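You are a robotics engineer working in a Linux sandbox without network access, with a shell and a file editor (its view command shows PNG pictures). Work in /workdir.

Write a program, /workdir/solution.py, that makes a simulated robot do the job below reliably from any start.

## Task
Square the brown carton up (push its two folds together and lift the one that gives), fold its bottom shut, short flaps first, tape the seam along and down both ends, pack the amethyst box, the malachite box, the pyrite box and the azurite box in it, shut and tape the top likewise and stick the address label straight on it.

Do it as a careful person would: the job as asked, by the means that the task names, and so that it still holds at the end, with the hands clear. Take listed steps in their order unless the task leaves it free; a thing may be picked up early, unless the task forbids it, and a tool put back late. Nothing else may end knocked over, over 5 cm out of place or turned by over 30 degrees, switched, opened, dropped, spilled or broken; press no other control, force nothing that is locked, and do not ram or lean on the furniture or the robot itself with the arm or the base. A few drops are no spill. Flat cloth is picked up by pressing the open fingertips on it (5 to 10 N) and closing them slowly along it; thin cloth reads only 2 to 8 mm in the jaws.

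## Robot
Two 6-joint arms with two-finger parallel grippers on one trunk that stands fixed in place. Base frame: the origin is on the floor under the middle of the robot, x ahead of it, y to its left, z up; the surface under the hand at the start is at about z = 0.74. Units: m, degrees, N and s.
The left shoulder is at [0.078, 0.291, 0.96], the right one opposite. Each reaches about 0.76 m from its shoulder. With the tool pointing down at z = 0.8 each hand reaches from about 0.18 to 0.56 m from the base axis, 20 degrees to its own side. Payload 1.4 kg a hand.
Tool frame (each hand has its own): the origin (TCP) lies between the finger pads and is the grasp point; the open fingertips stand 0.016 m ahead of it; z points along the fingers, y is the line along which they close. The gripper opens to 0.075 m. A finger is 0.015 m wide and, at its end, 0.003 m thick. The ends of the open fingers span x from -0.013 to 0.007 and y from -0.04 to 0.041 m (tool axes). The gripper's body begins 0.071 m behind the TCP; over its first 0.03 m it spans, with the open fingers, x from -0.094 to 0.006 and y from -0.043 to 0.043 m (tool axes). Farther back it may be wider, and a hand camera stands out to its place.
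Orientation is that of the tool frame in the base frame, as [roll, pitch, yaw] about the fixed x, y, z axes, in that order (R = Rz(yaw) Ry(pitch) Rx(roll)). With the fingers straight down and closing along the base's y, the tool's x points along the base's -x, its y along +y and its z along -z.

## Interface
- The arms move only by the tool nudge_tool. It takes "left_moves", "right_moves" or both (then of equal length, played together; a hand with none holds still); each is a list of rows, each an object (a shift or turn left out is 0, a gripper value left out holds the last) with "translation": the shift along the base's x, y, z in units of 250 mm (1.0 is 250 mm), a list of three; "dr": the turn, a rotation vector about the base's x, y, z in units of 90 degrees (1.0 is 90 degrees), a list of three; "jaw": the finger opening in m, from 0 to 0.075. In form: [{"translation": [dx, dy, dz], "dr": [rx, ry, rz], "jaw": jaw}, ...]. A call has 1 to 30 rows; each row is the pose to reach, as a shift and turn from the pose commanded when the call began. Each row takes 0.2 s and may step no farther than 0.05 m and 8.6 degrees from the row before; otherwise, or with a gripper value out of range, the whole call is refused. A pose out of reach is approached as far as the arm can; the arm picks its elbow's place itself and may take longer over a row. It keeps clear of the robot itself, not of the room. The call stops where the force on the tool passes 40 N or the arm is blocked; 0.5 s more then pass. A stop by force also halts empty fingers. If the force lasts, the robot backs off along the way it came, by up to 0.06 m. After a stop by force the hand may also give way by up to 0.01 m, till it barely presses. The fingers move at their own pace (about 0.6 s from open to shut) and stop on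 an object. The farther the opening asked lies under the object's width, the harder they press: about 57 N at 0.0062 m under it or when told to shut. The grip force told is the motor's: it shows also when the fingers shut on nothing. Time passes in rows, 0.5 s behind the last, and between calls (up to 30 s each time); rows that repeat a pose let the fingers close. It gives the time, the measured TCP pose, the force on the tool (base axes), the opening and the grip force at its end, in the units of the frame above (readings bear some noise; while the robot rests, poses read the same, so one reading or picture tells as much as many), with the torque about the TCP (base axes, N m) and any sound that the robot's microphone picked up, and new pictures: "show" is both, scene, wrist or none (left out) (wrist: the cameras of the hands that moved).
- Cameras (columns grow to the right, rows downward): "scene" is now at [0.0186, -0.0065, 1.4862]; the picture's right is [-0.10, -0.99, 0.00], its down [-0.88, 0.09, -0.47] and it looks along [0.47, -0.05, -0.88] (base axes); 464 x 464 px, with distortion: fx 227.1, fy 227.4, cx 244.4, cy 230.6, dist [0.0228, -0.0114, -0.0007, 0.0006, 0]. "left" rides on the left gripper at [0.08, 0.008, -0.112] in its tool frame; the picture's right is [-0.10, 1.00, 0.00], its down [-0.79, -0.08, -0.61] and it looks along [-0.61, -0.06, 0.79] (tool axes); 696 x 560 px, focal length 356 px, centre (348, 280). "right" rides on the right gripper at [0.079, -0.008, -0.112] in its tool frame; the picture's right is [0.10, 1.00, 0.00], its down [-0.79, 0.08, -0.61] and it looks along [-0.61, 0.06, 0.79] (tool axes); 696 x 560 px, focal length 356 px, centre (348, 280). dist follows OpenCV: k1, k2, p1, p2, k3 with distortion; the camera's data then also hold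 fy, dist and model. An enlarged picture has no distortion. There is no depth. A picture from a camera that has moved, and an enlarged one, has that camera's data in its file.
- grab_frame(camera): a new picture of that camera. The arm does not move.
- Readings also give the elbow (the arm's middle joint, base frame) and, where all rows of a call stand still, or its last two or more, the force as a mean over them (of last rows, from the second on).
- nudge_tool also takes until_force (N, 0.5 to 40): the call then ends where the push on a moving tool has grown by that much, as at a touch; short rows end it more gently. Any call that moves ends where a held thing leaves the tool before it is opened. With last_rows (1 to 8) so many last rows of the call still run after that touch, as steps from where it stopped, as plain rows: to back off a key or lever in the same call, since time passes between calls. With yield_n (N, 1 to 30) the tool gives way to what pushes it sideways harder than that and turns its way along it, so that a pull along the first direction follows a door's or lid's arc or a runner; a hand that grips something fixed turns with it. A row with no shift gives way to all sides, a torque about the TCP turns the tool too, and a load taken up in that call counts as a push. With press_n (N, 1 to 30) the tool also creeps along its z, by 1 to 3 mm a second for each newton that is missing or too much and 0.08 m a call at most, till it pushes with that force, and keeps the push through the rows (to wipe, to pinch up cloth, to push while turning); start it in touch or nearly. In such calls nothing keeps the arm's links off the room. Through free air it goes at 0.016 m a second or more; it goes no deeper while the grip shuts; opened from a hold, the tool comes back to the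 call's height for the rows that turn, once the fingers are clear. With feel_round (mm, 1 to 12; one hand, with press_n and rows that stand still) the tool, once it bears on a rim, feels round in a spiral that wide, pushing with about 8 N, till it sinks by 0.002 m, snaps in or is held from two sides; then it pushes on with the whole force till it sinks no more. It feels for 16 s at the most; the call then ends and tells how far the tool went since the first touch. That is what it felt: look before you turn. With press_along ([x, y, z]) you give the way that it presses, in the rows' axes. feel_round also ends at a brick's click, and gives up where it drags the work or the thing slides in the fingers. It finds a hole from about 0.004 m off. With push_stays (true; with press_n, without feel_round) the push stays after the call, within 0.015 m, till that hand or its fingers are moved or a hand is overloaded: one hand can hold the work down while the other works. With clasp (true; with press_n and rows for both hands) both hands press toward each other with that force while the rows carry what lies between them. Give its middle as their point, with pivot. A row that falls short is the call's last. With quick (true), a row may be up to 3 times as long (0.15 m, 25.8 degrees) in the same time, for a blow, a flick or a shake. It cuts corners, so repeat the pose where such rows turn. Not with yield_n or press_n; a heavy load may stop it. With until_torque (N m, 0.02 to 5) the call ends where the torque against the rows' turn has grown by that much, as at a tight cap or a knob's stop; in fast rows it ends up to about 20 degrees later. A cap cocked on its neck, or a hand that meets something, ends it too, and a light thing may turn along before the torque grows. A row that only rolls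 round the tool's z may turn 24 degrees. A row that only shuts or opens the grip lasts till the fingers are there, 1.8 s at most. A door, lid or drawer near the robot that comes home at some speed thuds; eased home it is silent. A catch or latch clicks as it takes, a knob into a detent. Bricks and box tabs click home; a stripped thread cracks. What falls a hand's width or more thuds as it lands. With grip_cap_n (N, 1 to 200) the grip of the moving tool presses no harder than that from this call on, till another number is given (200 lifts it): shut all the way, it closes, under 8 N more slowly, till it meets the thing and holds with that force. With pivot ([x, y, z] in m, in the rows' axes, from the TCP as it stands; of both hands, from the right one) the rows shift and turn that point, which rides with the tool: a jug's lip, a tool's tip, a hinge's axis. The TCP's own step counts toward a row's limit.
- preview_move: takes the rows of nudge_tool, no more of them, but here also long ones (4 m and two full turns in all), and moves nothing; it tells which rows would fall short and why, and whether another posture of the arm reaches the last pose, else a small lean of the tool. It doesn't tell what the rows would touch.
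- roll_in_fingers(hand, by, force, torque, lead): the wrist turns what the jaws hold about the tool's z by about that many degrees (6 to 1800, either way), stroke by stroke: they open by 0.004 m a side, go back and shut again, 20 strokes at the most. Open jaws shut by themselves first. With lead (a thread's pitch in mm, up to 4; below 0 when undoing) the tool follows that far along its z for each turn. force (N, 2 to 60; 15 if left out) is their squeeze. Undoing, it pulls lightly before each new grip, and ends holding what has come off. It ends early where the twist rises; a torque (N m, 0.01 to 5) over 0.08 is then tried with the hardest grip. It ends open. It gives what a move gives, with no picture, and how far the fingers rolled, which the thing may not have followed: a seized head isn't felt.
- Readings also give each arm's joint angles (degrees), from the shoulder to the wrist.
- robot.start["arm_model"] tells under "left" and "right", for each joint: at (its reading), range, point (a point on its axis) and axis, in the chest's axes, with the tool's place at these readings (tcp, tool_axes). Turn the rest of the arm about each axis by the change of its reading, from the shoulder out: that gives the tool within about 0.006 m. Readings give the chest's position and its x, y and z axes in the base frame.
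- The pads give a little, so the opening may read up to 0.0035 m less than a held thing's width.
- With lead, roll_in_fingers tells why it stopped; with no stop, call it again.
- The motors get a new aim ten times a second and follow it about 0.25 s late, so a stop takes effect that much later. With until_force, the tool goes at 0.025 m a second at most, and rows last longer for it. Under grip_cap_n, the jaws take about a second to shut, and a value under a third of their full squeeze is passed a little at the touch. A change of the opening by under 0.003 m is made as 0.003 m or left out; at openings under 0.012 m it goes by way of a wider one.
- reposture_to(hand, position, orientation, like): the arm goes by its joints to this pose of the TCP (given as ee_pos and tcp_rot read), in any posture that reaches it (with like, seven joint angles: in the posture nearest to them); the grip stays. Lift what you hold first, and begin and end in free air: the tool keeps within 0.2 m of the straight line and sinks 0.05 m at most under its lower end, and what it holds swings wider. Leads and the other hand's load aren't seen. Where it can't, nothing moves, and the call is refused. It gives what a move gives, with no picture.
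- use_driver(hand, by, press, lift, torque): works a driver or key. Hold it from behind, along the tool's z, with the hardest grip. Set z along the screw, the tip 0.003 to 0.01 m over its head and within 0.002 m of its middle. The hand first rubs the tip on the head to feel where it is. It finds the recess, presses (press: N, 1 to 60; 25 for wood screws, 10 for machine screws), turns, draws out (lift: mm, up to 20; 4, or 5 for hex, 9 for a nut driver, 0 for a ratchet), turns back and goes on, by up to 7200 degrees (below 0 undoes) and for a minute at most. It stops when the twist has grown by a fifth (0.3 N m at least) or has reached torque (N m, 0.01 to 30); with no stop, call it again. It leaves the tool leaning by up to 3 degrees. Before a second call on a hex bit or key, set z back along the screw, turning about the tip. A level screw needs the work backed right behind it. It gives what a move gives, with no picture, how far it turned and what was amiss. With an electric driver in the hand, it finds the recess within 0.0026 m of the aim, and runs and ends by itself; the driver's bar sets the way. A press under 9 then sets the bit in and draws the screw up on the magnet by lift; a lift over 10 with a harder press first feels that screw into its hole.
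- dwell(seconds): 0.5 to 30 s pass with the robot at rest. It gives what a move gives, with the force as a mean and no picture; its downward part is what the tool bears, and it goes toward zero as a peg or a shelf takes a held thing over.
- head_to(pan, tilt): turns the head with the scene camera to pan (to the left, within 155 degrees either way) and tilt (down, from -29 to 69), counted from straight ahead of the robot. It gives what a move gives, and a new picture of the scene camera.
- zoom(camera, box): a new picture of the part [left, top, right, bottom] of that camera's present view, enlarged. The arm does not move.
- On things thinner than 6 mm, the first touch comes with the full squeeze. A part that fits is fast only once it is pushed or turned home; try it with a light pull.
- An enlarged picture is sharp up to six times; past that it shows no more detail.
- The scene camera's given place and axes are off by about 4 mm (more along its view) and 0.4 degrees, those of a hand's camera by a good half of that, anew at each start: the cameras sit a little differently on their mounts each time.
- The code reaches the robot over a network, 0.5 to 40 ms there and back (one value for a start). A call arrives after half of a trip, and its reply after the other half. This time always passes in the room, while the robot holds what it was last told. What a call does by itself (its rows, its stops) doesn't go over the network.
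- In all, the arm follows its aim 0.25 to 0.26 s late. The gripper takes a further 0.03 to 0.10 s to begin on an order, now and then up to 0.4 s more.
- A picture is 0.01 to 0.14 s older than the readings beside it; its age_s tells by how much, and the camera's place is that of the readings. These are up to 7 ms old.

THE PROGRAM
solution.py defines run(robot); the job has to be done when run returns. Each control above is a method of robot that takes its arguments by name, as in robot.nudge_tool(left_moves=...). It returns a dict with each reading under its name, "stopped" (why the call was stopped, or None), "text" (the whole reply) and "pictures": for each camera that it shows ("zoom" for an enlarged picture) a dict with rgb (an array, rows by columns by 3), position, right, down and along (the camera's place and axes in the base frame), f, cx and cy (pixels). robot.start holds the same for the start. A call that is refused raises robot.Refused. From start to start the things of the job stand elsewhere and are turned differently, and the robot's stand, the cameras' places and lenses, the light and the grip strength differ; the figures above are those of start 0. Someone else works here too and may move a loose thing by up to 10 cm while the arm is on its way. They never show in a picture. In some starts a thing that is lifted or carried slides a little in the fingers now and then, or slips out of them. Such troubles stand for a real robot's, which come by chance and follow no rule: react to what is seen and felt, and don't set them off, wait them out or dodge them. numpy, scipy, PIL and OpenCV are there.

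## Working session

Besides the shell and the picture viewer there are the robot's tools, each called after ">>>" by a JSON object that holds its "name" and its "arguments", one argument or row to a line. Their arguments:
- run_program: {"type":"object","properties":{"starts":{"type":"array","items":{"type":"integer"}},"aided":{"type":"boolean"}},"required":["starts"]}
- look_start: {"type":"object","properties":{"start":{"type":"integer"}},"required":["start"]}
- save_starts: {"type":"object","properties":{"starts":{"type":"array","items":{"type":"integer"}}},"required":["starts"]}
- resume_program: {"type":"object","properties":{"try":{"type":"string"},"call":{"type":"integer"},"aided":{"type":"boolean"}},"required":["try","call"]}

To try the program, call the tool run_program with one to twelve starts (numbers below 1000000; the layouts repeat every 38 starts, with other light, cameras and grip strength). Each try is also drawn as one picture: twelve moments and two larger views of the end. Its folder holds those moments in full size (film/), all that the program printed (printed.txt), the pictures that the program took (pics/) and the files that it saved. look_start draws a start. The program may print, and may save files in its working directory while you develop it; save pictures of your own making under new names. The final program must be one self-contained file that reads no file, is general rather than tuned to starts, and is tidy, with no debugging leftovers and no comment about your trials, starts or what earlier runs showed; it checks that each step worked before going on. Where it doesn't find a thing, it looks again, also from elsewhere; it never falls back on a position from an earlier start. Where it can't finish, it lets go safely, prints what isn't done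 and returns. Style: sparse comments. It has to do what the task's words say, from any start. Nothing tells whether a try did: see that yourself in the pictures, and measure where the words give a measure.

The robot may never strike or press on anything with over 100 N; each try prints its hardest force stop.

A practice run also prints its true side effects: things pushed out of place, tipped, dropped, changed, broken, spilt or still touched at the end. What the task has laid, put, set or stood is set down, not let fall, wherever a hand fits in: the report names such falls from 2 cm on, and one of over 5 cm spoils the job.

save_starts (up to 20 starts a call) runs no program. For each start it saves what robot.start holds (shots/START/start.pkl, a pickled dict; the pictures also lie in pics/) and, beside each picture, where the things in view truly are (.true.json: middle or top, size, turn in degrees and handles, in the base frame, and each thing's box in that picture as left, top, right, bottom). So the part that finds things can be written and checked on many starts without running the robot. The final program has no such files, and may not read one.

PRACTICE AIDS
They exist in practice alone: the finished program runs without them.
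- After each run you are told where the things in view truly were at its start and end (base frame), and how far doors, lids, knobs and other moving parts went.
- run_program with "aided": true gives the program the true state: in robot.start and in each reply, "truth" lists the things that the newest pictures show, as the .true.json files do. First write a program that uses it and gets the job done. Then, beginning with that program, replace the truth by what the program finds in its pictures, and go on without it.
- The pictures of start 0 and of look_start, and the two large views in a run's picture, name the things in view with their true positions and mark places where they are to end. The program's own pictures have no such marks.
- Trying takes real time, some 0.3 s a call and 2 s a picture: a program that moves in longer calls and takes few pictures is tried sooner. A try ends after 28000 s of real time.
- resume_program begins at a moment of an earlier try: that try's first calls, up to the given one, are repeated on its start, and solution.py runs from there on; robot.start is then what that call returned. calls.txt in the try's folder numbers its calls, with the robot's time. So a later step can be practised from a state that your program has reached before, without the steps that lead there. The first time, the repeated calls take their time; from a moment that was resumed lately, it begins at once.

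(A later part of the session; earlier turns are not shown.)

View /tmp/m.png

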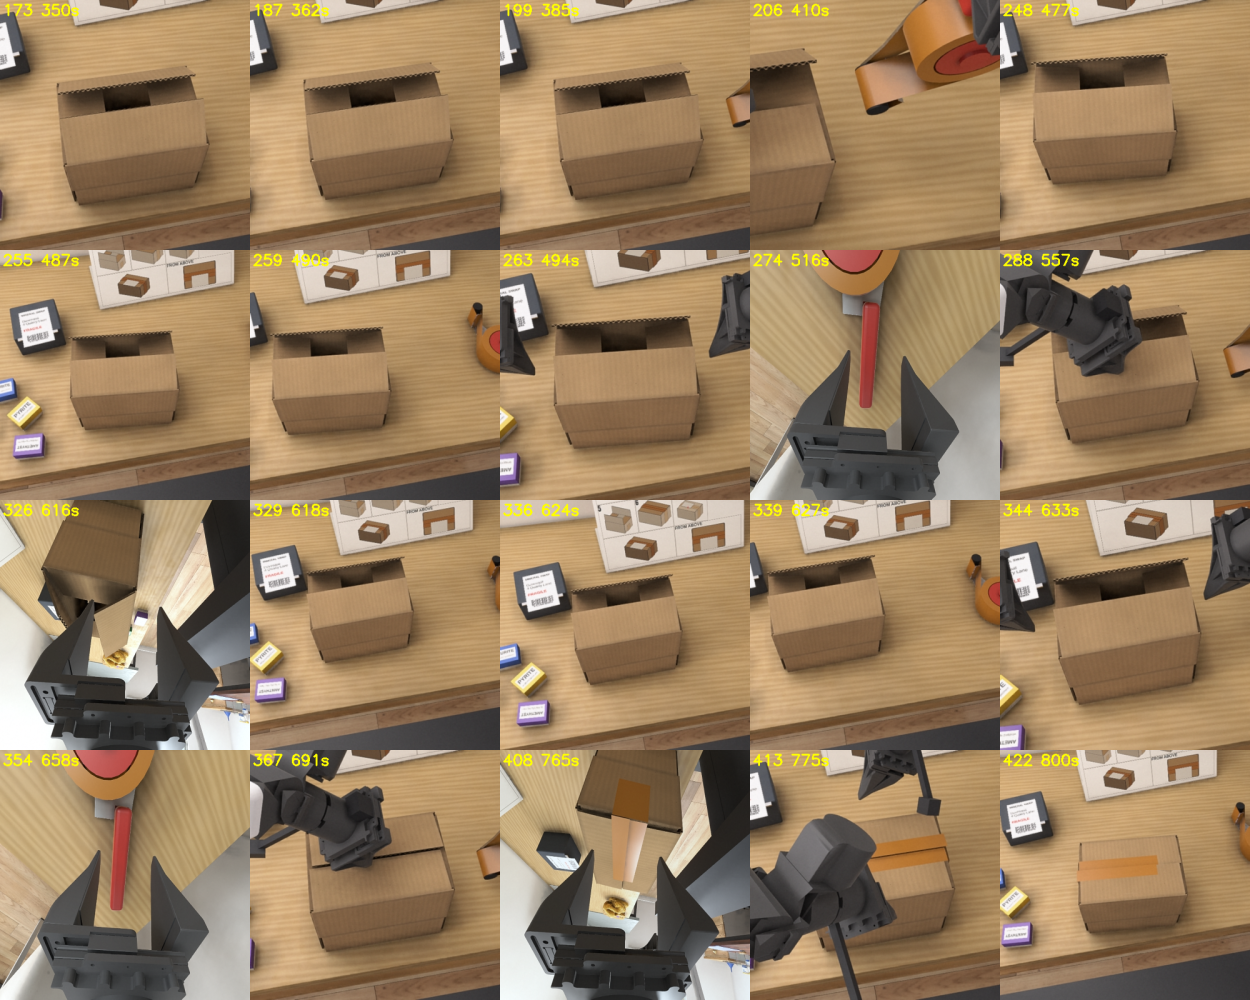

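```bash
cd /workdir; wc -l src/*.py; cat src/f_open.py
```

```text
   147 src/a_kin.py
    63 src/a_shape.py
   183 src/b_bot.py
   193 src/c_things.py
   368 src/d_eye.py
   206 src/e_job.py
   429 src/f_open.py
   111 src/g_flaps.py
   236 src/h_boxes.py
   350 src/i_tape.py
   152 src/j_label.py
    86 src/z_run.py
   113 src/zz_dev.py
  2637 total


# ------------------------------------------------------ opening the carton

class Folds:
    """Fingertips at both folds of the flat carton.

    It only gives to a push between its two layers. At the fold that stays, closed tips on the table meet that
    height; at the other, the hand leans with its fingers a little apart, one on the table and one at the fold.
    """
    JAW = 0.012

    def __init__(self, bot, carton, along, lean=26):
        self.bot, self.carton, self.along, self.lean = bot, carton, along, lean
        self.stay, self.lift = ('right', 'left') if carton.turned else ('left', 'right')
        self.side = SIDE[self.stay]
        self.across = carton.right * self.side
        self.foot = carton.place((along, 0, TABLE)) - self.across * 0.175
        self.at = {self.stay: vec(-0.003, -0.003 * self.side, 0.016), self.lift: vec(-0.003, (self.JAW / 2 + 0.003) * self.side, 0.016)}
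        self.floor = {self.stay: 0.003, self.lift: 0.008}

    def points(self, angle, out=0.0):
        fold = self.foot + self.across * (0.21 + 0.14 * cos(angle) + out) + UP * 0.14 * sin(angle)
        return {self.stay: self.foot - self.across * out + UP * self.floor[self.stay], self.lift: fold + UP * self.floor[self.lift]}

    def pose(self, hand, P, side, force):
        return self.bot.pose(hand, P, down(self.carton.yaw, 0, -side * SIDE[hand]), self.JAW * (hand == self.lift), self.at[hand], force)

    def goal(self, angle, force=0.0, out=0.0, up=0.0, bear=0.0):
        P = self.points(angle, out)
        push = unit(P[self.stay] - P[self.lift]) * force - UP * bear * 0.6 * (angle == 0)
        return {self.stay: self.pose(self.stay, P[self.stay] + UP * up, np.interp(angle, (30, 80), (26, 34)), self.across * force - UP * bear),
                self.lift: self.pose(self.lift, P[self.lift] + UP * up, self.lean, push)}

    def corner(self, angle, force, up=0.0):
        """The lifting hand alone, bearing down on its fold once that is past square."""
        push = -(UP + self.across * 0.35 * (angle < 125)) * force
        return {self.lift: self.pose(self.lift, self.points(angle)[self.lift] + UP * up, np.interp(angle, (92, 125), (self.lean, 12)), push)}

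    def span(self):
        return np.linalg.norm(self.bot.point('left', self.at['left']) - self.bot.point('right', self.at['right']))

    def reach(self):
        return least_room(self.goal(0, out=0.02, up=0.04), self.goal(0, 8, bear=5), self.goal(6, 21, bear=5), self.goal(92, 4),
                          self.goal(92, out=0.025, up=0.02), self.corner(120, 6), self.corner(138, 6))


def between(a, b, t):
    return replace(a, centre=a.centre + (b.centre - a.centre) * t, yaw=a.yaw + (b.yaw - a.yaw) * t)


def opened(flat):
    return replace(flat, centre=flat.centre + flat.right * (0.07 if flat.turned else -0.07), stance='lying')


def plan_folds(job):
    """Where the flat is best opened, and the balls that fill the room which this takes."""
    bot, flat, stand = job.bot, job.carton, gun_stand(job)
    side = -1 if flat.turned else 1
    ideal = job.spot + vec(0.02, -0.03 - 0.07 * side, 0)
    rim = dots(rectangle(0.118, 0.177, TABLE + 0.005), 0.025)[0]
    leaning = np.array([(x, (0.18 + d) * side, TABLE + d) for x in np.linspace(-0.118, 0.118, 9) for d in (0.015, 0.033, 0.055, 0.075)])

    def rate(there, along):
        folds = Folds(bot, there, along)
        clasp = Clasp(opened(there).middle, there.yaw, -22 if there.centre[0] < 0.36 else -10).goal(bot, out=0.025, up=0.03)
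        card = np.vstack([between(flat, there, t).place(rim) for t in (0.35, 0.7, 1)] + [there.place(leaning)])
        middles, radii = bot.sweep(folds.goal(0, out=0.02))
        balls = np.vstack([middles, card]), np.r_[radii, np.full(len(card), -0.006)]
        reach = min(folds.reach(), least_room(clasp) + 4)
        label, gun, aside = (300 * max(0, 0.016 - gap(*balls, thing.blocks())) for thing in (job.label, job.gun, stand))
        cost = (sum(gap(*balls, box.blocks()) < 0.012 for box in job.boxes.values())
                + label + min(gun, 1.2 + aside) + 0.3 * max(0, 10 - reach) + max(0, 4 - reach)
                + 100 * max(0, job.table_from + 0.07 - min(there.centre[0], folds.foot[0] + 0.045))
                + 4 * apart(there.centre, ideal) + 0.01 * abs(there.yaw) + 3 * abs(along) + 0.4 * (there is not flat)
                + 12 * max(0, 0.36 - there.centre[0]))
        return cost, folds, balls
    places = [flat] + [replace(flat, centre=ideal + vec(x, y, 0), yaw=yaw) for x in np.arange(-0.08, 0.061, 0.02)
                       for y in np.arange(-0.1, 0.101, 0.02) for yaw in (-12, 0, 12)]
    return min((rate(there, along) for there in places for along in (-0.035, 0)), key=lambda r: r[0])[1:]


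def slide_flat(job, there, pull):
    """Closed fingertips press on the flat carton and draw it along, each with this force."""
    bot, flat = job.bot, job.carton
    spots = {h: vec(-0.03, 0.085 * s, TABLE + 0.013) for h, s in SIDE.items()}

    def on(carton, press=0.0, drag=0.0, up=0.0):
        goal = {}
        for h, s in SIDE.items():
            P, way = carton.place(spots[h]) + UP * up, there.place(spots[h]) - flat.place(spots[h])
            more = np.clip((apart(P, (0.06, 0.3 * s)) - 0.45) * 8, 0, 1)
            lean = np.interp(P[0], (0.29, 0.38), (-12, 8)) + 12 * more
            goal[h] = bot.pose(h, P, down(0, lean, -(22 + 6 * more) * s), 0, vec(0, 0, 0.016),
                               way / max(np.linalg.norm(way), 0.012) * drag - UP * press)
        return goal
    job.travel(on(flat, up=0.03))
    bot.settle(*HANDS)
    bot.go(on(flat), on(flat, 4), step=0.008)
    bot.go(*[on(between(flat, there, t), 4, pull) for t in np.linspace(0, 1, 5)], step=0.01)
    bot.go(on(there, 2), on(there), on(there, up=0.04), step=0.01)
    job.carton = there


def come_to_folds(job):
    """Makes room, slides the flat to its place and brings the hands over its folds."""
    for _ in range(5):
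        folds, balls = plan_folds(job)
        if gap(*balls, job.gun.blocks()) < min(0.012, gap(*balls, gun_stand(job).blocks()) - 0.004):
            move_gun(job, gun_stand(job))
            job.look_round()
        if clear_boxes(job, balls):
            continue
        for pull in (4, 4.5, 5.5):
            if job.carton.differs(folds.carton, 0.009, 4):
                slide_flat(job, folds.carton, pull)
            job.travel(folds.goal(0, out=0.02, up=0.06))
            job.bot.settle(*HANDS)
            job.carton, score = fit(job.look(level(job.carton.centre, 0.76), 0.55), job.carton, 0.04, 10)
            if score < 0.42 or not job.carton.differs(folds.carton, 0.011, 5):
                break
        found = Folds(job.bot, job.carton, folds.along, (26, 24, 28, 22, 27)[job.attempt % 5])
        print('   folds', mm(folds.carton.centre[:2]), round(folds.carton.yaw), round(folds.reach()), 'found', mm(job.carton.centre[:2]), round(job.carton.yaw), round(found.reach()))
        if score >= 0.42 and found.reach() > min(0, folds.reach() - 4) and job.boxes_stay():
            return found
        job.look_round()
    raise Trouble('there is no room to open the carton')


def push_open(job):
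    bot, folds = job.bot, come_to_folds(job)
    stay = folds.stay

    def give_up(why, *angles):
        bot.go(*[folds.goal(a, 6, bear=2) for a in angles], folds.goal(0), folds.goal(0, out=0.015), step=0.012)
        raise Trouble(why)
    bot.go(folds.goal(0, out=0.02, up=0.012), hold=1)
    bot.go(folds.goal(0, out=0.02, up=-0.008), step=0.007)
    felt = {h: bot.point(h, folds.at[h])[2] - TABLE for h in HANDS}
    if any(felt[h] > folds.floor[h] + 0.007 + 0.002 * job.attempt for h in HANDS):
        raise Trouble('something lies under the fingers')
    folds.floor = felt
    bot.go(folds.goal(0, 2, bear=2.5), folds.goal(0, 5, bear=3), folds.goal(0, 8, bear=5), step=0.008)
    flat = folds.span()
    for angle, force, bear in ((5, 14, 5), (6, 20 + min(job.attempt, 3), 5), (16, 17, 4), (30, 12, 3), (45, 8, 2)):
        if folds.span() < 0.312 - 0.0005 * angle:
            give_up('a finger slipped off its fold')
        bot.go(folds.goal(angle, force, bear=bear), step=0.012, turn=4)
    if flat - folds.span() < 0.012:
        give_up('the carton did not open', 30, 15, 0)
    bot.go(*[folds.goal(angle, force, bear=2) for angle, force in ((60, 6), (75, 5), (92, 4))], step=0.012, turn=4)
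    job.expect(opened(job.carton))

    # Leaned well past square for a while, the creases spring back to square.
    corner = folds.corner
    bot.go(corner(94, 9), step=0.01, hold=2)
    bot.go({stay: folds.goal(92, out=0.012)[stay]}, {stay: folds.goal(92, out=0.025, up=0.05)[stay]})
    job.park(stay)
    bot.go(corner(105, 8), corner(120, 6), corner(132, 6), corner(138, 6), step=0.012)
    bot.wait(10)
    bot.go(corner(125, 3), corner(110, 0, 0.002), corner(95, 0, 0.004), corner(85, 0, 0.008), corner(80, 0, 0.05), step=0.012)


def square_up(job):
    if job.carton.stance == 'flat':
        push_open(job)
    job.park()
    job.see_carton()


@dataclass(frozen=True, eq=False)
class Clasp:
    """Closed fingertips on both end walls.

    pitch turns the hands about the line between them. The right one is set off by askew and the left one
    against it, so that their push shears the carton.
    """
    point: np.ndarray
    yaw: float
    pitch: float = 0.0
    askew: tuple = (0, 0, 0)

    def goal(self, bot, force=0.0, out=0.0, up=0.0, bear=0.0):
        goal, turn = {}, rot(UP, self.yaw)
        for h, s in SIDE.items():
            P = self.point + turn @ (EY * (LENGTH / 2 + 0.0025 + out) - self.askew) * s + UP * up
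            goal[h] = bot.pose(h, P, turn @ rot(EY, self.pitch) @ down(0, 0, -32 * s), 0, vec(0, -0.003 * s, 0.015),
                               turn @ EY * -s * force + UP * bear)
        return goal

    def reach(self, bot):
        return least_room(self.goal(bot, out=0.035, up=0.03), self.goal(bot, out=0.025), self.goal(bot, 3.5))


def best_pitch(bot, *cartons):
    return max((-14, -6, -22, 2, 10), key=lambda pitch: min(8, *(Clasp(each.middle, each.yaw, pitch).reach(bot) for each in cartons)))


def take_by_ends(job, grip, force, **how):
    """Clasps the carton at a point that is counted from its middle."""
    def clasp():
        return Clasp(job.carton.middle + rot(UP, job.carton.yaw) @ grip, job.carton.yaw, **how)
    bot = job.bot
    job.hover(lambda: clasp().goal(bot, out=0.025), 0.03)
    bot.go(clasp().goal(bot, out=0.02))
    bot.settle(*HANDS)
    bot.go(clasp().goal(bot), clasp().goal(bot, force), step=0.008)
    return clasp()


def let_go(bot, clasp):
    bot.go(clasp.goal(bot), clasp.goal(bot, out=0.025), step=0.01)
    bot.go(clasp.goal(bot, out=0.035, up=0.03))


def slide(job, moved, askew=(0, 0, 0)):
    pitch = best_pitch(job.bot, job.carton, moved)
    take_by_ends(job, np.zeros(3), 3, pitch=pitch, askew=askew)
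    job.expect(moved)
    there = Clasp(moved.middle, moved.yaw, pitch, askew)
    job.bot.go(there.goal(job.bot, 3), step=0.01, turn=3)
    let_go(job.bot, there)
    job.see_carton()


@dataclass(frozen=True, eq=False)
class Raising:
    """The left hand, come aslant, on the upper flap at the near end of the lying carton, which it stands up there."""
    lying: Carton
    there: Carton
    aslant: float
    LEAD = 25

    def stage(self, angle, up):
        """The carton's middle and turn. Up to the hand's own lead it rises on its edge; from there on it hangs free."""
        corner = vec(self.there.middle[2] - TABLE, 0, -(WIDTH + CARD) / 2)
        t = max(0, (angle - self.LEAD) / (90 - self.LEAD))
        tipped = self.lying.middle + rot(UP, self.lying.yaw) @ (corner - rot(EY, min(angle, self.LEAD)) @ corner)
        middle = level(tipped + (self.there.middle - tipped) * t, TABLE - (rot(EY, angle) @ corner)[2] + 0.02 + up)
        return middle, rot(UP, self.lying.yaw * (1 - t))

    def goal(self, bot, angle, up=0.0, back=0.0, jaw=None):
        middle, turn = self.stage(angle, up)
        R = turn @ rot(EY, max(angle, self.LEAD)) @ frame(heading(self.aslant), UP)
        flap = vec(-0.088, 0.025, 0) + rot(EX, self.lying.skew) @ UP * WIDTH / 2
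        return {'left': bot.pose('left', middle + turn @ rot(EY, angle) @ flap - R[:, 2] * back, R, jaw)}

    def reach(self, bot):
        return least_room(self.goal(bot, 0, 0, 0.075, 0.07), self.goal(bot, 0, -0.012, 0, 0.07), self.goal(bot, 92, 0.016))

    def clearance(self, blocks):
        """How far the far end keeps from the blocks on its way; hanging, it trails the hand."""
        rim = np.array([(self.there.middle[2] - TABLE, y, z) for y in np.linspace(-0.108, 0.108, 9) for z in np.linspace(-0.073, 0.073, 7)])
        stages = [(angle, *self.stage(angle, -0.005)) for angle in (0, 25, 45, 60, 75, 90)]
        return gap(np.vstack([middle + rim @ (turn @ rot(EY, angle)).T + EX * 0.025 * (angle > 45) for angle, middle, turn in stages]), 0, blocks)

    def cost(self, job):
        return 0.5 * max(0, 3 - self.reach(job.bot)) + 150 * max(0, 0.025 - self.clearance(job.blocks(job.carton)))


def best_raising(job, lying):
    there = replace(lying, yaw=0, skew=0, stance='upright' if lying.is_shut else 'bottom up', flaps=UNFOLDED)
    others, plans = job.blocks(job.carton), []
    for aside in (0, 0.02, 0.04):
        raising = max((Raising(lying, replace(there, centre=job.spot - EY * aside), aslant) for aslant in (-45, -51, -57)),
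                      key=lambda raising: min(raising.reach(job.bot), 12))
        if plans and raising.reach(job.bot) < 2:
            break
        plans.append(raising)
        if raising.clearance(others) > 0.03:
            break
    return plans[-1]


def lying_place(job, inset):
    """Where the carton can lie clear of the other things, so far in from the table's edge, and be stood up again."""
    short, others = FLAP / 2 * job.carton.is_shut, job.blocks(job.carton)
    rim = dots(rectangle(0.118 - short, 0.108, LABEL_Z) + rectangle(0.118 - short, 0.108, 0.76), 0.02)[0] - EX * short
    nearest = max(job.spot[0] + 0.015, job.table_from + inset)

    def cost(lying):
        return (best_raising(job, lying).cost(job) + 20 * apart(lying.centre, job.spot + EX * 0.025)
                + 300 * max(0, 0.015 - gap(lying.place(rim), 0, others)))
    return min((replace(job.carton, centre=vec(nearest + x, job.spot[1] + y, 0), yaw=0, skew=0, stance='lying')
                for x in (0, 0.01, 0.02, 0.03, 0.04) for y in (0, -0.02, -0.04, -0.06)), key=cost)


def lay_down(job):
    """Tips the standing carton ahead on to its far wall.

    The wrists turn just as fast as it rises on its edge, so it is all one whether it turns with them or swings between
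    the fingertips.
    """
    bot, force, there = job.bot, 3.5, replace(lying_place(job, 0.135), turned=False)
    grip = vec(-0.028, 0, -0.007 if job.carton.is_shut else 0.004)
    end = there.middle + rot(EY, 90) @ grip
    edge = level(there.middle - EX * (WALL / 2 + FLAP), TABLE)

    def arc(angle):
        return edge + rot(EY, angle - 90) @ (end - edge)

    def utmost(point, yaw, pitches):
        fine = [p for p in pitches if least_room(Clasp(point, yaw, p).goal(bot, out=0.03, up=0.03)) > 4]
        return fine[0] if fine else pitches[-1]
    first = utmost(job.carton.middle + rot(UP, job.carton.yaw) @ grip, job.carton.yaw, np.arange(-39, -10, 3))
    turn = min(57, utmost(end, 0, np.arange(21, 0, -3)) - first)
    start = take_by_ends(job, grip, force, pitch=first)
    # With its heavy end swinging under, the shut carton may go all the way round.
    job.expect(there, *[replace(there, stance='upright', flaps=UNFOLDED)] * there.is_shut)
    rise = [Clasp(level(start.point + (arc(46) - start.point) * t, arc(min(turn * t, 42))[2] + 0.01), start.yaw * (1 - t), first + turn * t)
            for t in np.linspace(0, 1, 9)[1:]]
    bot.go(*[clasp.goal(bot, force, bear=0.25) for clasp in rise], step=0.008, turn=4)
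    roll = [Clasp(P, 0, first + turn) for P in (arc(46), arc(58), arc(72) - UP * 0.003, end + UP * 0.018, end - vec(0.025, 0, 0.003))]
    for clasp in roll:
        bot.go(clasp.goal(bot, force, bear=-0.5), step=0.008)
    let_go(bot, roll[-1])
    job.recognise()
    if job.carton.stance == 'bottom up':
        raise Trouble('the carton did not tip over')


def raise_up(job):
    """Stands the lying carton on its far end."""
    bot, lead = job.bot, Raising.LEAD
    raising = best_raising(job, job.carton)
    if raising.cost(job) > 0.5:
        there = lying_place(job, 0.07)
        if best_raising(job, there).cost(job) < raising.cost(job) - 0.5 and job.carton.differs(there, 0.012, 6):
            slide(job, there)
            job.park()
            raising = best_raising(job, job.carton)
    job.hover(lambda: replace(raising, lying=job.carton).goal(bot, 0, 0, 0.075, 0.07), 0)
    hold = functools.partial(replace(raising, lying=job.carton).goal, bot)

    def pinch(force, rows, widest):
        if not 0.0005 < bot.grip('left', 0, rows, grip_cap_n=force) < widest:
            bot.go(hold(0, -0.012), hold(0, -0.012, jaw=0.07), step=0.008, hold=3)
            bot.go(hold(0, -0.008, 0.09), step=0.012)
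            raise Trouble('the flap is not in the fingers')
    bot.go(hold(0, -0.008, 0.05))
    bot.settle('left')
    bot.go(hold(0, -0.012), step=0.012)
    job.expect(raising.there)
    pinch(9, 7, 0.024)
    bot.go(hold(lead / 3), hold(lead * 2 / 3), hold(lead), step=0.008)
    pinch(30, 4, 0.008)
    for angles in ((lead, 40, 50), (60, 70), (80,)):
        bot.go(*[hold(a, 0.016) for a in angles], step=0.01, turn=4)
    bot.go(hold(92, 0.006), hold(90, -0.018), step=0.006, turn=4, hold=1)
    if bot.lag('left')[2] > 0.025:
        # Its far edge has come to rest on something.
        aside = replace(raising.there, centre=raising.there.centre - vec(0.015, 0.025, 0))
        hold = functools.partial(replace(raising, lying=job.carton, there=aside).goal, bot)
        bot.go(hold(90, 0.075), hold(92, 0.006), hold(90, -0.018), step=0.008, hold=1)
    bot.go(hold(90, -0.018, jaw=0.03), hold=3)
    bot.go(hold(90, -0.012, 0.065), step=0.012)
    job.recognise()
    if job.carton.stance == 'lying':
        raise Trouble('the carton does not stand')


def stand_up(job):
    """A carton that lay with its bottom away from the robot needs two more quarter turns."""
    while job.carton.stance == 'lying' or job.carton.turned:
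        if job.carton.stance == 'lying':
            raise_up(job)
        else:
            lay_down(job)
    straighten(job)


def turn_upright(job):
    if job.carton.stance == 'bottom up':
        straighten(job)
        lay_down(job)
    if job.carton.stance == 'lying':
        raise_up(job)


def straighten(job, yaw=0.0, within=7.0):
    """Slides the standing carton back to the work spot, and square, where it has drifted."""
    for _ in range(3):
        skew = job.carton.skew
        if not job.carton.differs(Thing(job.spot, yaw), 0.018, within) and -5 < skew < 12:
            return
        askew = EX * (0.018 if skew < -3 else 0.005 * (job.carton.stance == 'bottom up' and skew < 6))
        slide(job, replace(job.carton, centre=job.spot, yaw=yaw, skew=0), askew)


def cheeks(bot, M, yaw, force=0.0, out=0.0):
    """Closed fingertips on both long walls, for any yaw from 0 to -180."""
    def through(*values):
        return np.interp(-yaw, (0, 90, 180), values)
    more = max(0, M[0] - 0.39) * 250
    axes = {'left': down(through(0, -10, 0), through(22, 18, 25 + more), through(-33, -35, -47)),
            'right': down(0, through(5 + more, 10, 22), 33)}
    return {h: bot.pose(h, M - heading(yaw) * SIDE[h] * (WIDTH / 2 + 0.008 + out) - UP * 0.018, axes[h], 0,
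                        force=heading(yaw) * SIDE[h] * force) for h in HANDS}


def turn_round(job):
    """Turns the shut carton till its taped end is on the left."""
    bot = job.bot

    def taped_yaw(likely):
        """The yaw at which the taped end is the right one; the likelier of the two where both ends look alike."""
        pic, ends = job.see_carton(), np.array([0.07, 0.08, 0.09, 0.1])
        carton = replace(job.carton, yaw=likely + wrap(job.carton.yaw - likely, 180))
        print('   ends', np.round(seam_tint(pic, carton, -ends), 2), np.round(seam_tint(pic, carton, ends), 2))
        return carton.yaw - 180 * (seam_tint(pic, carton, -ends).sum() > seam_tint(pic, carton, ends).sum() + 0.15)
    yaw = wrap(taped_yaw(0) + 90) - 90 if job.attempt else job.carton.yaw
    if yaw < -140:
        return straighten(job)
    job.hover(lambda: cheeks(bot, job.carton.at(), yaw + wrap(job.carton.yaw - yaw, 180), out=0.025), 0.045)
    M, yaw = job.carton.at(), yaw + wrap(job.carton.yaw - yaw, 180)
    there = level(job.spot, M[2])
    bot.go(cheeks(bot, M, yaw, out=0.025))
    bot.settle(*HANDS)
    job.carton = replace(job.carton, yaw=90)
    job.expect(replace(job.carton, centre=job.spot, yaw=2))
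    bot.go(cheeks(bot, M, yaw), cheeks(bot, M, yaw, 3), step=0.012)
    bot.go(*[cheeks(bot, M + (there - M) * t, yaw + (-196 - yaw) * t, 3) for t in np.linspace(0, 1, 30)[1:]], turn=7)
    free = cheeks(bot, there, -196, out=0.02)
    bot.go(free, {h: raised(pose, 0.045) for h, pose in free.items()}, step=0.015)
    job.park()
    job.recognise()
    if abs(wrap(taped_yaw(-180) + 180)) > 40:
        raise Trouble('the carton did not turn round')
    straighten(job)
```

```bash
cd /workdir; cat src/b_bot.py src/c_things.py
```

```text
# ------------------------------------------------------------------ motion

HANDS = ('left', 'right')
TIP = vec(-0.003, 0, 0.014)
PARK = vec(-60, -15, 125, 62, 90, -30)
TABLE_TOP = block((0.6, 0, TABLE - 0.05), (1.0, 2.0, 0.1), 0)


class Trouble(Exception):
    pass


def blend(a, b, t):
    return a[0] + (b[0] - a[0]) * t, from_rotvec(rotvec(b[1] @ a[1].T) * t) @ a[1]


def raised(pose, height):
    return (pose[0] + UP * height, *pose[1:])


def joint_path(hand, a, b, count):
    qa, qb = joints(hand, a[0], a[1])[0], joints(hand, b[0], b[1])[0]
    return [links(hand, qa + (qb - qa) * (i + 1) / count)[4:] for i in range(count)]


class Bot:
    """Absolute moves on top of nudge_tool.

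    A pose is (position, axes, opening or None) as the arm reads it; a goal is a pose for each hand that moves.
    Places are given as the head's camera sees them; offset leads from those to each arm's readings.
    """

    def __init__(self, robot):
        self.robot = robot
        self.now = dict(robot.start)
        self.aim = {h: self.read(h) for h in HANDS}
        self.offset = {h: np.zeros(3) for h in HANDS}
        self.load = {h: () for h in HANDS}
        self.astray = set()

    def note(self, reply):
        self.now.update(reply)
        return reply

    def read(self, hand):
        R = Rotation.from_euler('xyz', self.now[hand + '_tcp_rot'], degrees=True).as_matrix()
        return vec(*self.now[hand + '_ee_pos']), R

    def width(self, hand):
        return self.now[hand + '_width']

    def point(self, hand, at=TIP):
        p, R = self.read(hand)
        return p + R @ at - self.offset[hand]

    def pose(self, hand, P, R, jaw=None, at=TIP, force=None, torque=None):
        """The aim that puts the tool's point `at` on P, pushing with this force."""
        p = P + self.offset[hand] - R @ at
        return (p, R, jaw) if force is None else (*loaded(hand, p, R, force, torque), jaw)

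    def shifted(self, hand, by, jaw=None):
        return self.aim[hand][0] + by, self.aim[hand][1], jaw

    def balls(self, hand, pose):
        opening = pose[2] if len(pose) > 2 and pose[2] is not None else self.width(hand)
        return arm_balls(hand, pose[0] - self.offset[hand], pose[1], opening, self.load[hand])

    def sweep(self, *goals):
        """The balls of the arms at all these goals."""
        balls = [self.balls(h, pose) for goal in goals for h, pose in goal.items()]
        return np.vstack([middles for middles, _ in balls]), np.concatenate([radii for _, radii in balls])

    def play(self, paths, slack=1.0, **options):
        """Runs equally long lists of poses, one row for each; a few rows may fall a little short."""
        moves = {}
        for h, path in paths.items():
            p0, R0 = self.aim[h]
            moves[h + '_moves'] = [
                {'translation': ((p - p0) / 0.25).tolist(), 'dr': (rotvec(R @ R0.T) / (np.pi / 2)).tolist(),
                 **({} if jaw is None else {'jaw': float(jaw)})} for p, R, jaw in path[:30]]
        try:
            reply = self.note(self.robot.nudge_tool(**moves, **options))
        except self.robot.Refused as refusal:
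            raise Trouble(f'a move was refused: {refusal}')
        why = reply['stopped'] or next((text for key, text in reply.items() if 'out of reach' in key), '')
        done = int(re.search(r'row (\d+)|$', why)[1] or 1) if why else 30
        self.aim.update({h: path[:done][-1][:2] for h, path in paths.items()})
        if reply['stopped']:
            goal, self.aim = {h: (*self.aim[h], None) for h in HANDS}, {h: self.read(h) for h in HANDS}
            lost = [h for h in HANDS if self.load[h] and h + ' hand' in why and 'left the tool' in why]
            self.load.update(dict.fromkeys(lost, ()))
            # Card that springs from the fingers ends a call as a dropped load does.
            if lost or 'left the tool' not in why:
                raise Trouble(f'a move ended early: {why}')
            self.go({**goal, **{h: path[:done][-1] for h, path in paths.items()}})
        elif why:
            short = re.search(r'short by ([\d.]+) m and ([\d.]+)', why)
            slack -= max(float(short[1]) / 0.014, float(short[2]) / 9, 0.15) if short else 2
            hands = {h for h in paths if any(key.startswith(h + ' hand out of reach') for key in reply)}
            self.astray |= hands
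            if slack < 0:
                self.aim.update({h: self.read(h) for h in hands})
                raise Trouble(f'a move fell short: {why}')
        if done < len(next(iter(paths.values()))):
            self.play({h: path[done:] for h, path in paths.items()}, slack, **options)

    def go(self, *goals, step=0.025, turn=6.0, hold=0, **options):
        """Straight lines through the goals."""
        paths = {h: [] for goal in goals for h in goal}
        last = {h: (*self.aim[h], None) for h in paths}
        for goal in goals:
            goal = {**last, **goal}
            n = max(max(np.linalg.norm(g[0] - last[h][0]) / step, angle_of(g[1] @ last[h][1].T) / turn) for h, g in goal.items())
            n = max(1, int(np.ceil(n - 1e-6)))
            for h, g in goal.items():
                paths[h] += [(*blend(last[h], g, (i + 1) / n), g[2]) for i in range(n)]
            last = goal
        self.play({h: path + path[-1:] * hold for h, path in paths.items()}, **options)

    def grip(self, hand, opening, rows=4, **options):
        self.play({hand: [(*self.aim[hand], opening)] * rows}, **options)
        return self.width(hand)

    def wait(self, seconds):
        self.note(self.robot.dwell(seconds=seconds))

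    def lag(self, hand):
        return self.read(hand)[0] - self.aim[hand][0]

    def settle(self, *hands):
        """Takes up what the hands rest off their aims, unless it is more than free air or a row that fell short explains."""
        goal = {h: (*self.aim[h], None) for h in hands
                if np.linalg.norm(self.lag(h) + UP * 0.007) < (0.045 if h in self.astray else 0.02)
                and (np.linalg.norm(self.lag(h)) > 0.0025 or angle_of(self.read(h)[1] @ self.aim[h][1].T) > 1.5)}
        self.astray -= set(hands)
        for h in goal:
            self.aim[h] = self.read(h)
        if goal:
            self.go(goal)

    def route(self, hand, goal, blocks):
        """Waypoints to a pose that keep the arm clear of the blocks."""
        start = (*self.aim[hand], None)
        wide = max(self.width(hand), goal[2] or 0)

        def clear(pose):
            return min(gap(*self.balls(hand, (pose[0], pose[1], wide)), blocks), 0.021 + room(hand, pose) / 1000)

        def lifted(pose, height):
            shoulder = vec(0.06, 0.3 * SIDE[hand], pose[0][2])
            for inward in (0, 0.03, 0.06, 0.1):
                higher = (pose[0] + UP * height + unit(shoulder - pose[0]) * inward, pose[1], None)
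                if room(hand, higher) > 3:
                    return [higher]
            return []

        need, best = min(0.025, clear(start), clear(goal)) - 0.003, None
        for a, b in ((0, 0), (0.05, 0), (0, 0.05), (0.05, 0.05), (0.1, 0.05), (0.05, 0.1), (0.1, 0.1), (0.16, 0.16), (0.22, 0.22)):
            way = (lifted(start, a) if a else []) + (lifted(goal, b) if b else []) + [goal]
            least = min(clear(p) for u, v in zip([start] + way, way) for p in joint_path(hand, u, v, 10))
            if least >= need:
                return way
            if best is None or least > best[0]:
                best = least, way
        return best[1]

    def travel(self, goal, blocks, pace=0.04):
        """Goes to a goal by the joints, which never leaves the arms' reach."""
        paths = {}
        for h, pose in goal.items():
            last, paths[h] = self.aim[h], []
            for way in self.route(h, pose, blocks + [TABLE_TOP]):
                for count in range(1, 100):
                    leg = joint_path(h, last, way, count)
                    if all(np.linalg.norm(u[0] - v[0]) < pace and angle_of(u[1] @ v[1].T) < pace * 205
                           for u, v in zip([last] + leg, leg)):
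                        break
                paths[h] += [(*p, way[2]) for p in leg]
                last = way
        count = max(map(len, paths.values()))
        self.play({h: path + path[-1:] * (count - len(path)) for h, path in paths.items()})


# ------------------------------------------------------------------ things

LENGTH, WIDTH, WALL, FLAP, CARD = 0.213, 0.143, 0.096, 0.07, 0.004
BOX = vec(0.062, 0.046, 0.034)
LABEL, LABEL_Z = vec(0.114, 0.076, 0.001), 0.815
ROLL, ROLLER, HANDLE = vec(0.037, 0.0075, 0), vec(0.142, -0.051, 0), vec(-0.093, -0.017, 0)
ROLLER_RADIUS = 0.0115
PLATE = [vec(x, y, -0.028) for x, y in ((-0.039, 0.022), (0.064, 0.024), (0.143, -0.046), (0.137, -0.056), (0.094, -0.046), (-0.037, -0.036))]
# How the tape gun can lie: its roll, its pitch and the height of its middle.
RESTING = {'flat': (0, 0, 0.769), 'flipped': (180, 4.5, 0.767), 'roller up': (-90, 20.7, 0.789), 'roller down': (90, 6.7, 0.786)}
LIES = {**RESTING, 'rising': (-103, 20.7, 0.794), 'tipping right': (-40, 16.5, 0.79), 'tipping left': (40, 5, 0.788)}
NEAR, RIGHT, FAR, LEFT = range(4)
UNFOLDED, TUCKED, AJAR, SHUT = (0, 0, 0, 0), (0, 98, 0, 98), (45, 98, 45, 98), (90, 90, 90, 90)


@dataclass(frozen=True, eq=False)
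class Thing:
    """Something that lies on the table; parts() are cuboids about its middle, x along its yaw."""
    centre: np.ndarray
    yaw: float

    @property
    def ahead(self):
        return heading(self.yaw)

    @property
    def right(self):
        return heading(self.yaw - 90)

    def place(self, local):
        return self.centre + np.asarray(local) @ rot(UP, self.yaw).T

    def blocks(self):
        return [(self.place(c), half, rot(UP, self.yaw) @ R) for c, half, R in self.bulk()]

    def bulk(self):
        return self.parts()

    def marks(self):
        return []

    def solids(self):
        return self.parts()

    def differs(self, other, shift, turn):
        return apart(self.centre, other.centre) > shift or abs(wrap(self.yaw - other.yaw)) > turn


def polygon(corners):
    return list(zip(corners, corners[1:] + corners[:1]))


def rectangle(x, y, z):
    return polygon([vec(x, y, z), vec(-x, y, z), vec(-x, -y, z), vec(x, -y, z)])


def circle(centre, radius):
    return polygon([centre + heading(a) * radius for a in range(0, 360, 15)])


class Box(Thing):
    def parts(self):
        return [block(UP * (TABLE + BOX[2] / 2), BOX, 0)]

    def marks(self):
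        return rectangle(0.026, 0.0145, TABLE + BOX[2])


class Label(Thing):
    """The label on its feeder; it overhangs at its back end."""

    def parts(self):
        return [block(UP * LABEL_Z, LABEL, 0)]

    def bulk(self):
        return self.parts() + [block((0.026, 0, TABLE + 0.0375), (0.118, 0.12, 0.075), 0)]


@dataclass(frozen=True, eq=False)
class Gun(Thing):
    """The tape gun. In its own axes x leads from the handle to the roller, and z away from its steel plate."""
    lie: str = 'flat'

    @property
    def tilt(self):
        return rot(EY, -LIES[self.lie][1]) @ rot(EX, LIES[self.lie][0])

    @property
    def axes(self):
        return rot(UP, self.yaw) @ self.tilt

    def local(self, point):
        return point @ self.tilt.T + UP * LIES[self.lie][2]

    def at(self, point=np.zeros(3), up=0.0):
        return self.place(self.local(point)) + UP * up

    def tilted(self, *blocks):
        return [(self.local(centre), half, self.tilt @ R) for centre, half, R in blocks]

    def parts(self):
        return self.tilted(block(HANDLE, (0.12, 0.022, 0.026), 0))

    def marks(self):
        lines = circle(ROLL + UP * 0.025, 0.055) + circle(ROLL + UP * 0.026, 0.036)
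        if self.lie != 'flat':
            lines += circle(ROLL - UP * 0.025, 0.055) + polygon(PLATE)
            lines += [(ROLLER + heading(a) * ROLLER_RADIUS + UP * z, ROLLER + heading(a + 60) * ROLLER_RADIUS + UP * z)
                      for a in range(0, 360, 60) for z in (-0.025, 0.025)]
        return [(self.local(p), self.local(q)) for p, q in lines]

    def solids(self):
        roll = [block(ROLL, (0.1, 0.042, 0.049), a) for a in (0, 45, 90, 135)]
        plate = block((0.015, -0.008, -0.027), (0.1, 0.056, 0.002), 0), block((0.09, -0.02, -0.027), (0.1, 0.022, 0.002), -36)
        return self.parts() + (self.tilted(*roll, *plate) if self.lie != 'flat' else [])

    def bulk(self):
        roll = [block(ROLL, (0.112, 0.047, 0.058), a) for a in (0, 45, 90, 135)]
        plate = [block((0.015, -0.008, -0.027), (0.135, 0.08, 0.026), 0)] * (self.lie != 'flat')
        return self.parts() + self.tilted(*roll, block((0.125, -0.025, 0), (0.08, 0.08, 0.058), 0), *plate)


@dataclass(frozen=True, eq=False)
class Carton(Thing):
    """Flat or lying, its open ends point along its yaw; standing, its long walls face that way.

    turned: its bottom is the far or lower end. skew: how far it is out of square. flaps: the angles of the upper ones.
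    """
    stance: str = 'flat'
    turned: bool = False
    skew: float = 0.0
    flaps: tuple = UNFOLDED

    @property
    def hinge(self):
        return {'bottom up': 0.907, 'upright': 0.839}[self.stance]

    @property
    def is_open(self):
        return self.stance == 'upright' and self.flaps == UNFOLDED

    @property
    def is_shut(self):
        return self.flaps[NEAR] > 45

    @property
    def middle(self):
        return level(self.centre, TABLE + (CARD + WIDTH * cos(self.skew)) / 2 if self.stance == 'lying' else self.hinge - 0.0485)

    def at(self, right=0.0, ahead=0.0, up=0.0):
        """A point counted from the middle between the hinges of the upper long flaps."""
        return self.place((ahead, -right, self.hinge + up))

    def parts(self):
        if self.stance == 'flat':
            return [block(UP * (TABLE + 0.0055), (WALL + 2 * FLAP, 0.353, 0.011), 0)]
        axis, across = (EX, -UP) if self.stance == 'lying' else (UP, EX)
        across = (across * cos(self.skew) + EY * sin(self.skew)) * WIDTH / 2
        corners = [UP * self.middle[2] + across * a + EY * b * LENGTH / 2 for a, b in ((-1, 1), (-1, -1), (1, -1), (1, 1))]
        return tube(corners, axis, self.flaps, SHUT if self.stance == 'upright' else UNFOLDED)

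    def marks(self):
        if self.stance != 'flat':
            return []
        y, z = -0.035 if self.turned else 0.035, TABLE + 0.011
        return [(vec(x * 0.05, y + d, z), vec(x * 0.114, y + d, z)) for x in (1, -1) for d in (0.003, -0.003)]

    def bulk(self):
        corners = np.array([c + R @ (half * s) for c, half, R in self.parts() for s in CORNERS])
        low, high = corners.min(axis=0), corners.max(axis=0)
        return [block((low + high) / 2, high - low, 0)]


CORNERS = np.array(list(itertools.product((1.0, -1.0), repeat=3)))


def tube(corners, axis, upper, lower):
    """The four walls between these corners, each followed by its two flaps at the given angles."""
    parts = []
    for k in range(4):
        p, q = corners[k], corners[(k + 1) % 4]
        along, middle, half = unit(q - p), (p + q) / 2, np.linalg.norm(q - p) / 2
        inward = np.cross(axis, along)
        inward = inward * np.sign(inward @ (np.mean(corners, axis=0) - middle))
        reach = 0.0485 if k % 2 == 0 else 0.0445
        parts.append((middle, vec(half, CARD / 2, WALL / 2), np.column_stack([along, inward, axis])))
        for out, angle in ((axis, upper[k]), (-axis, lower[k])):
            way = out * cos(angle) + inward * sin(angle)
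            parts.append((middle + out * reach + way * FLAP / 2, vec(half - 0.003, CARD / 2, FLAP / 2),
                          np.column_stack([along, np.cross(way, along), way])))
    return parts
```

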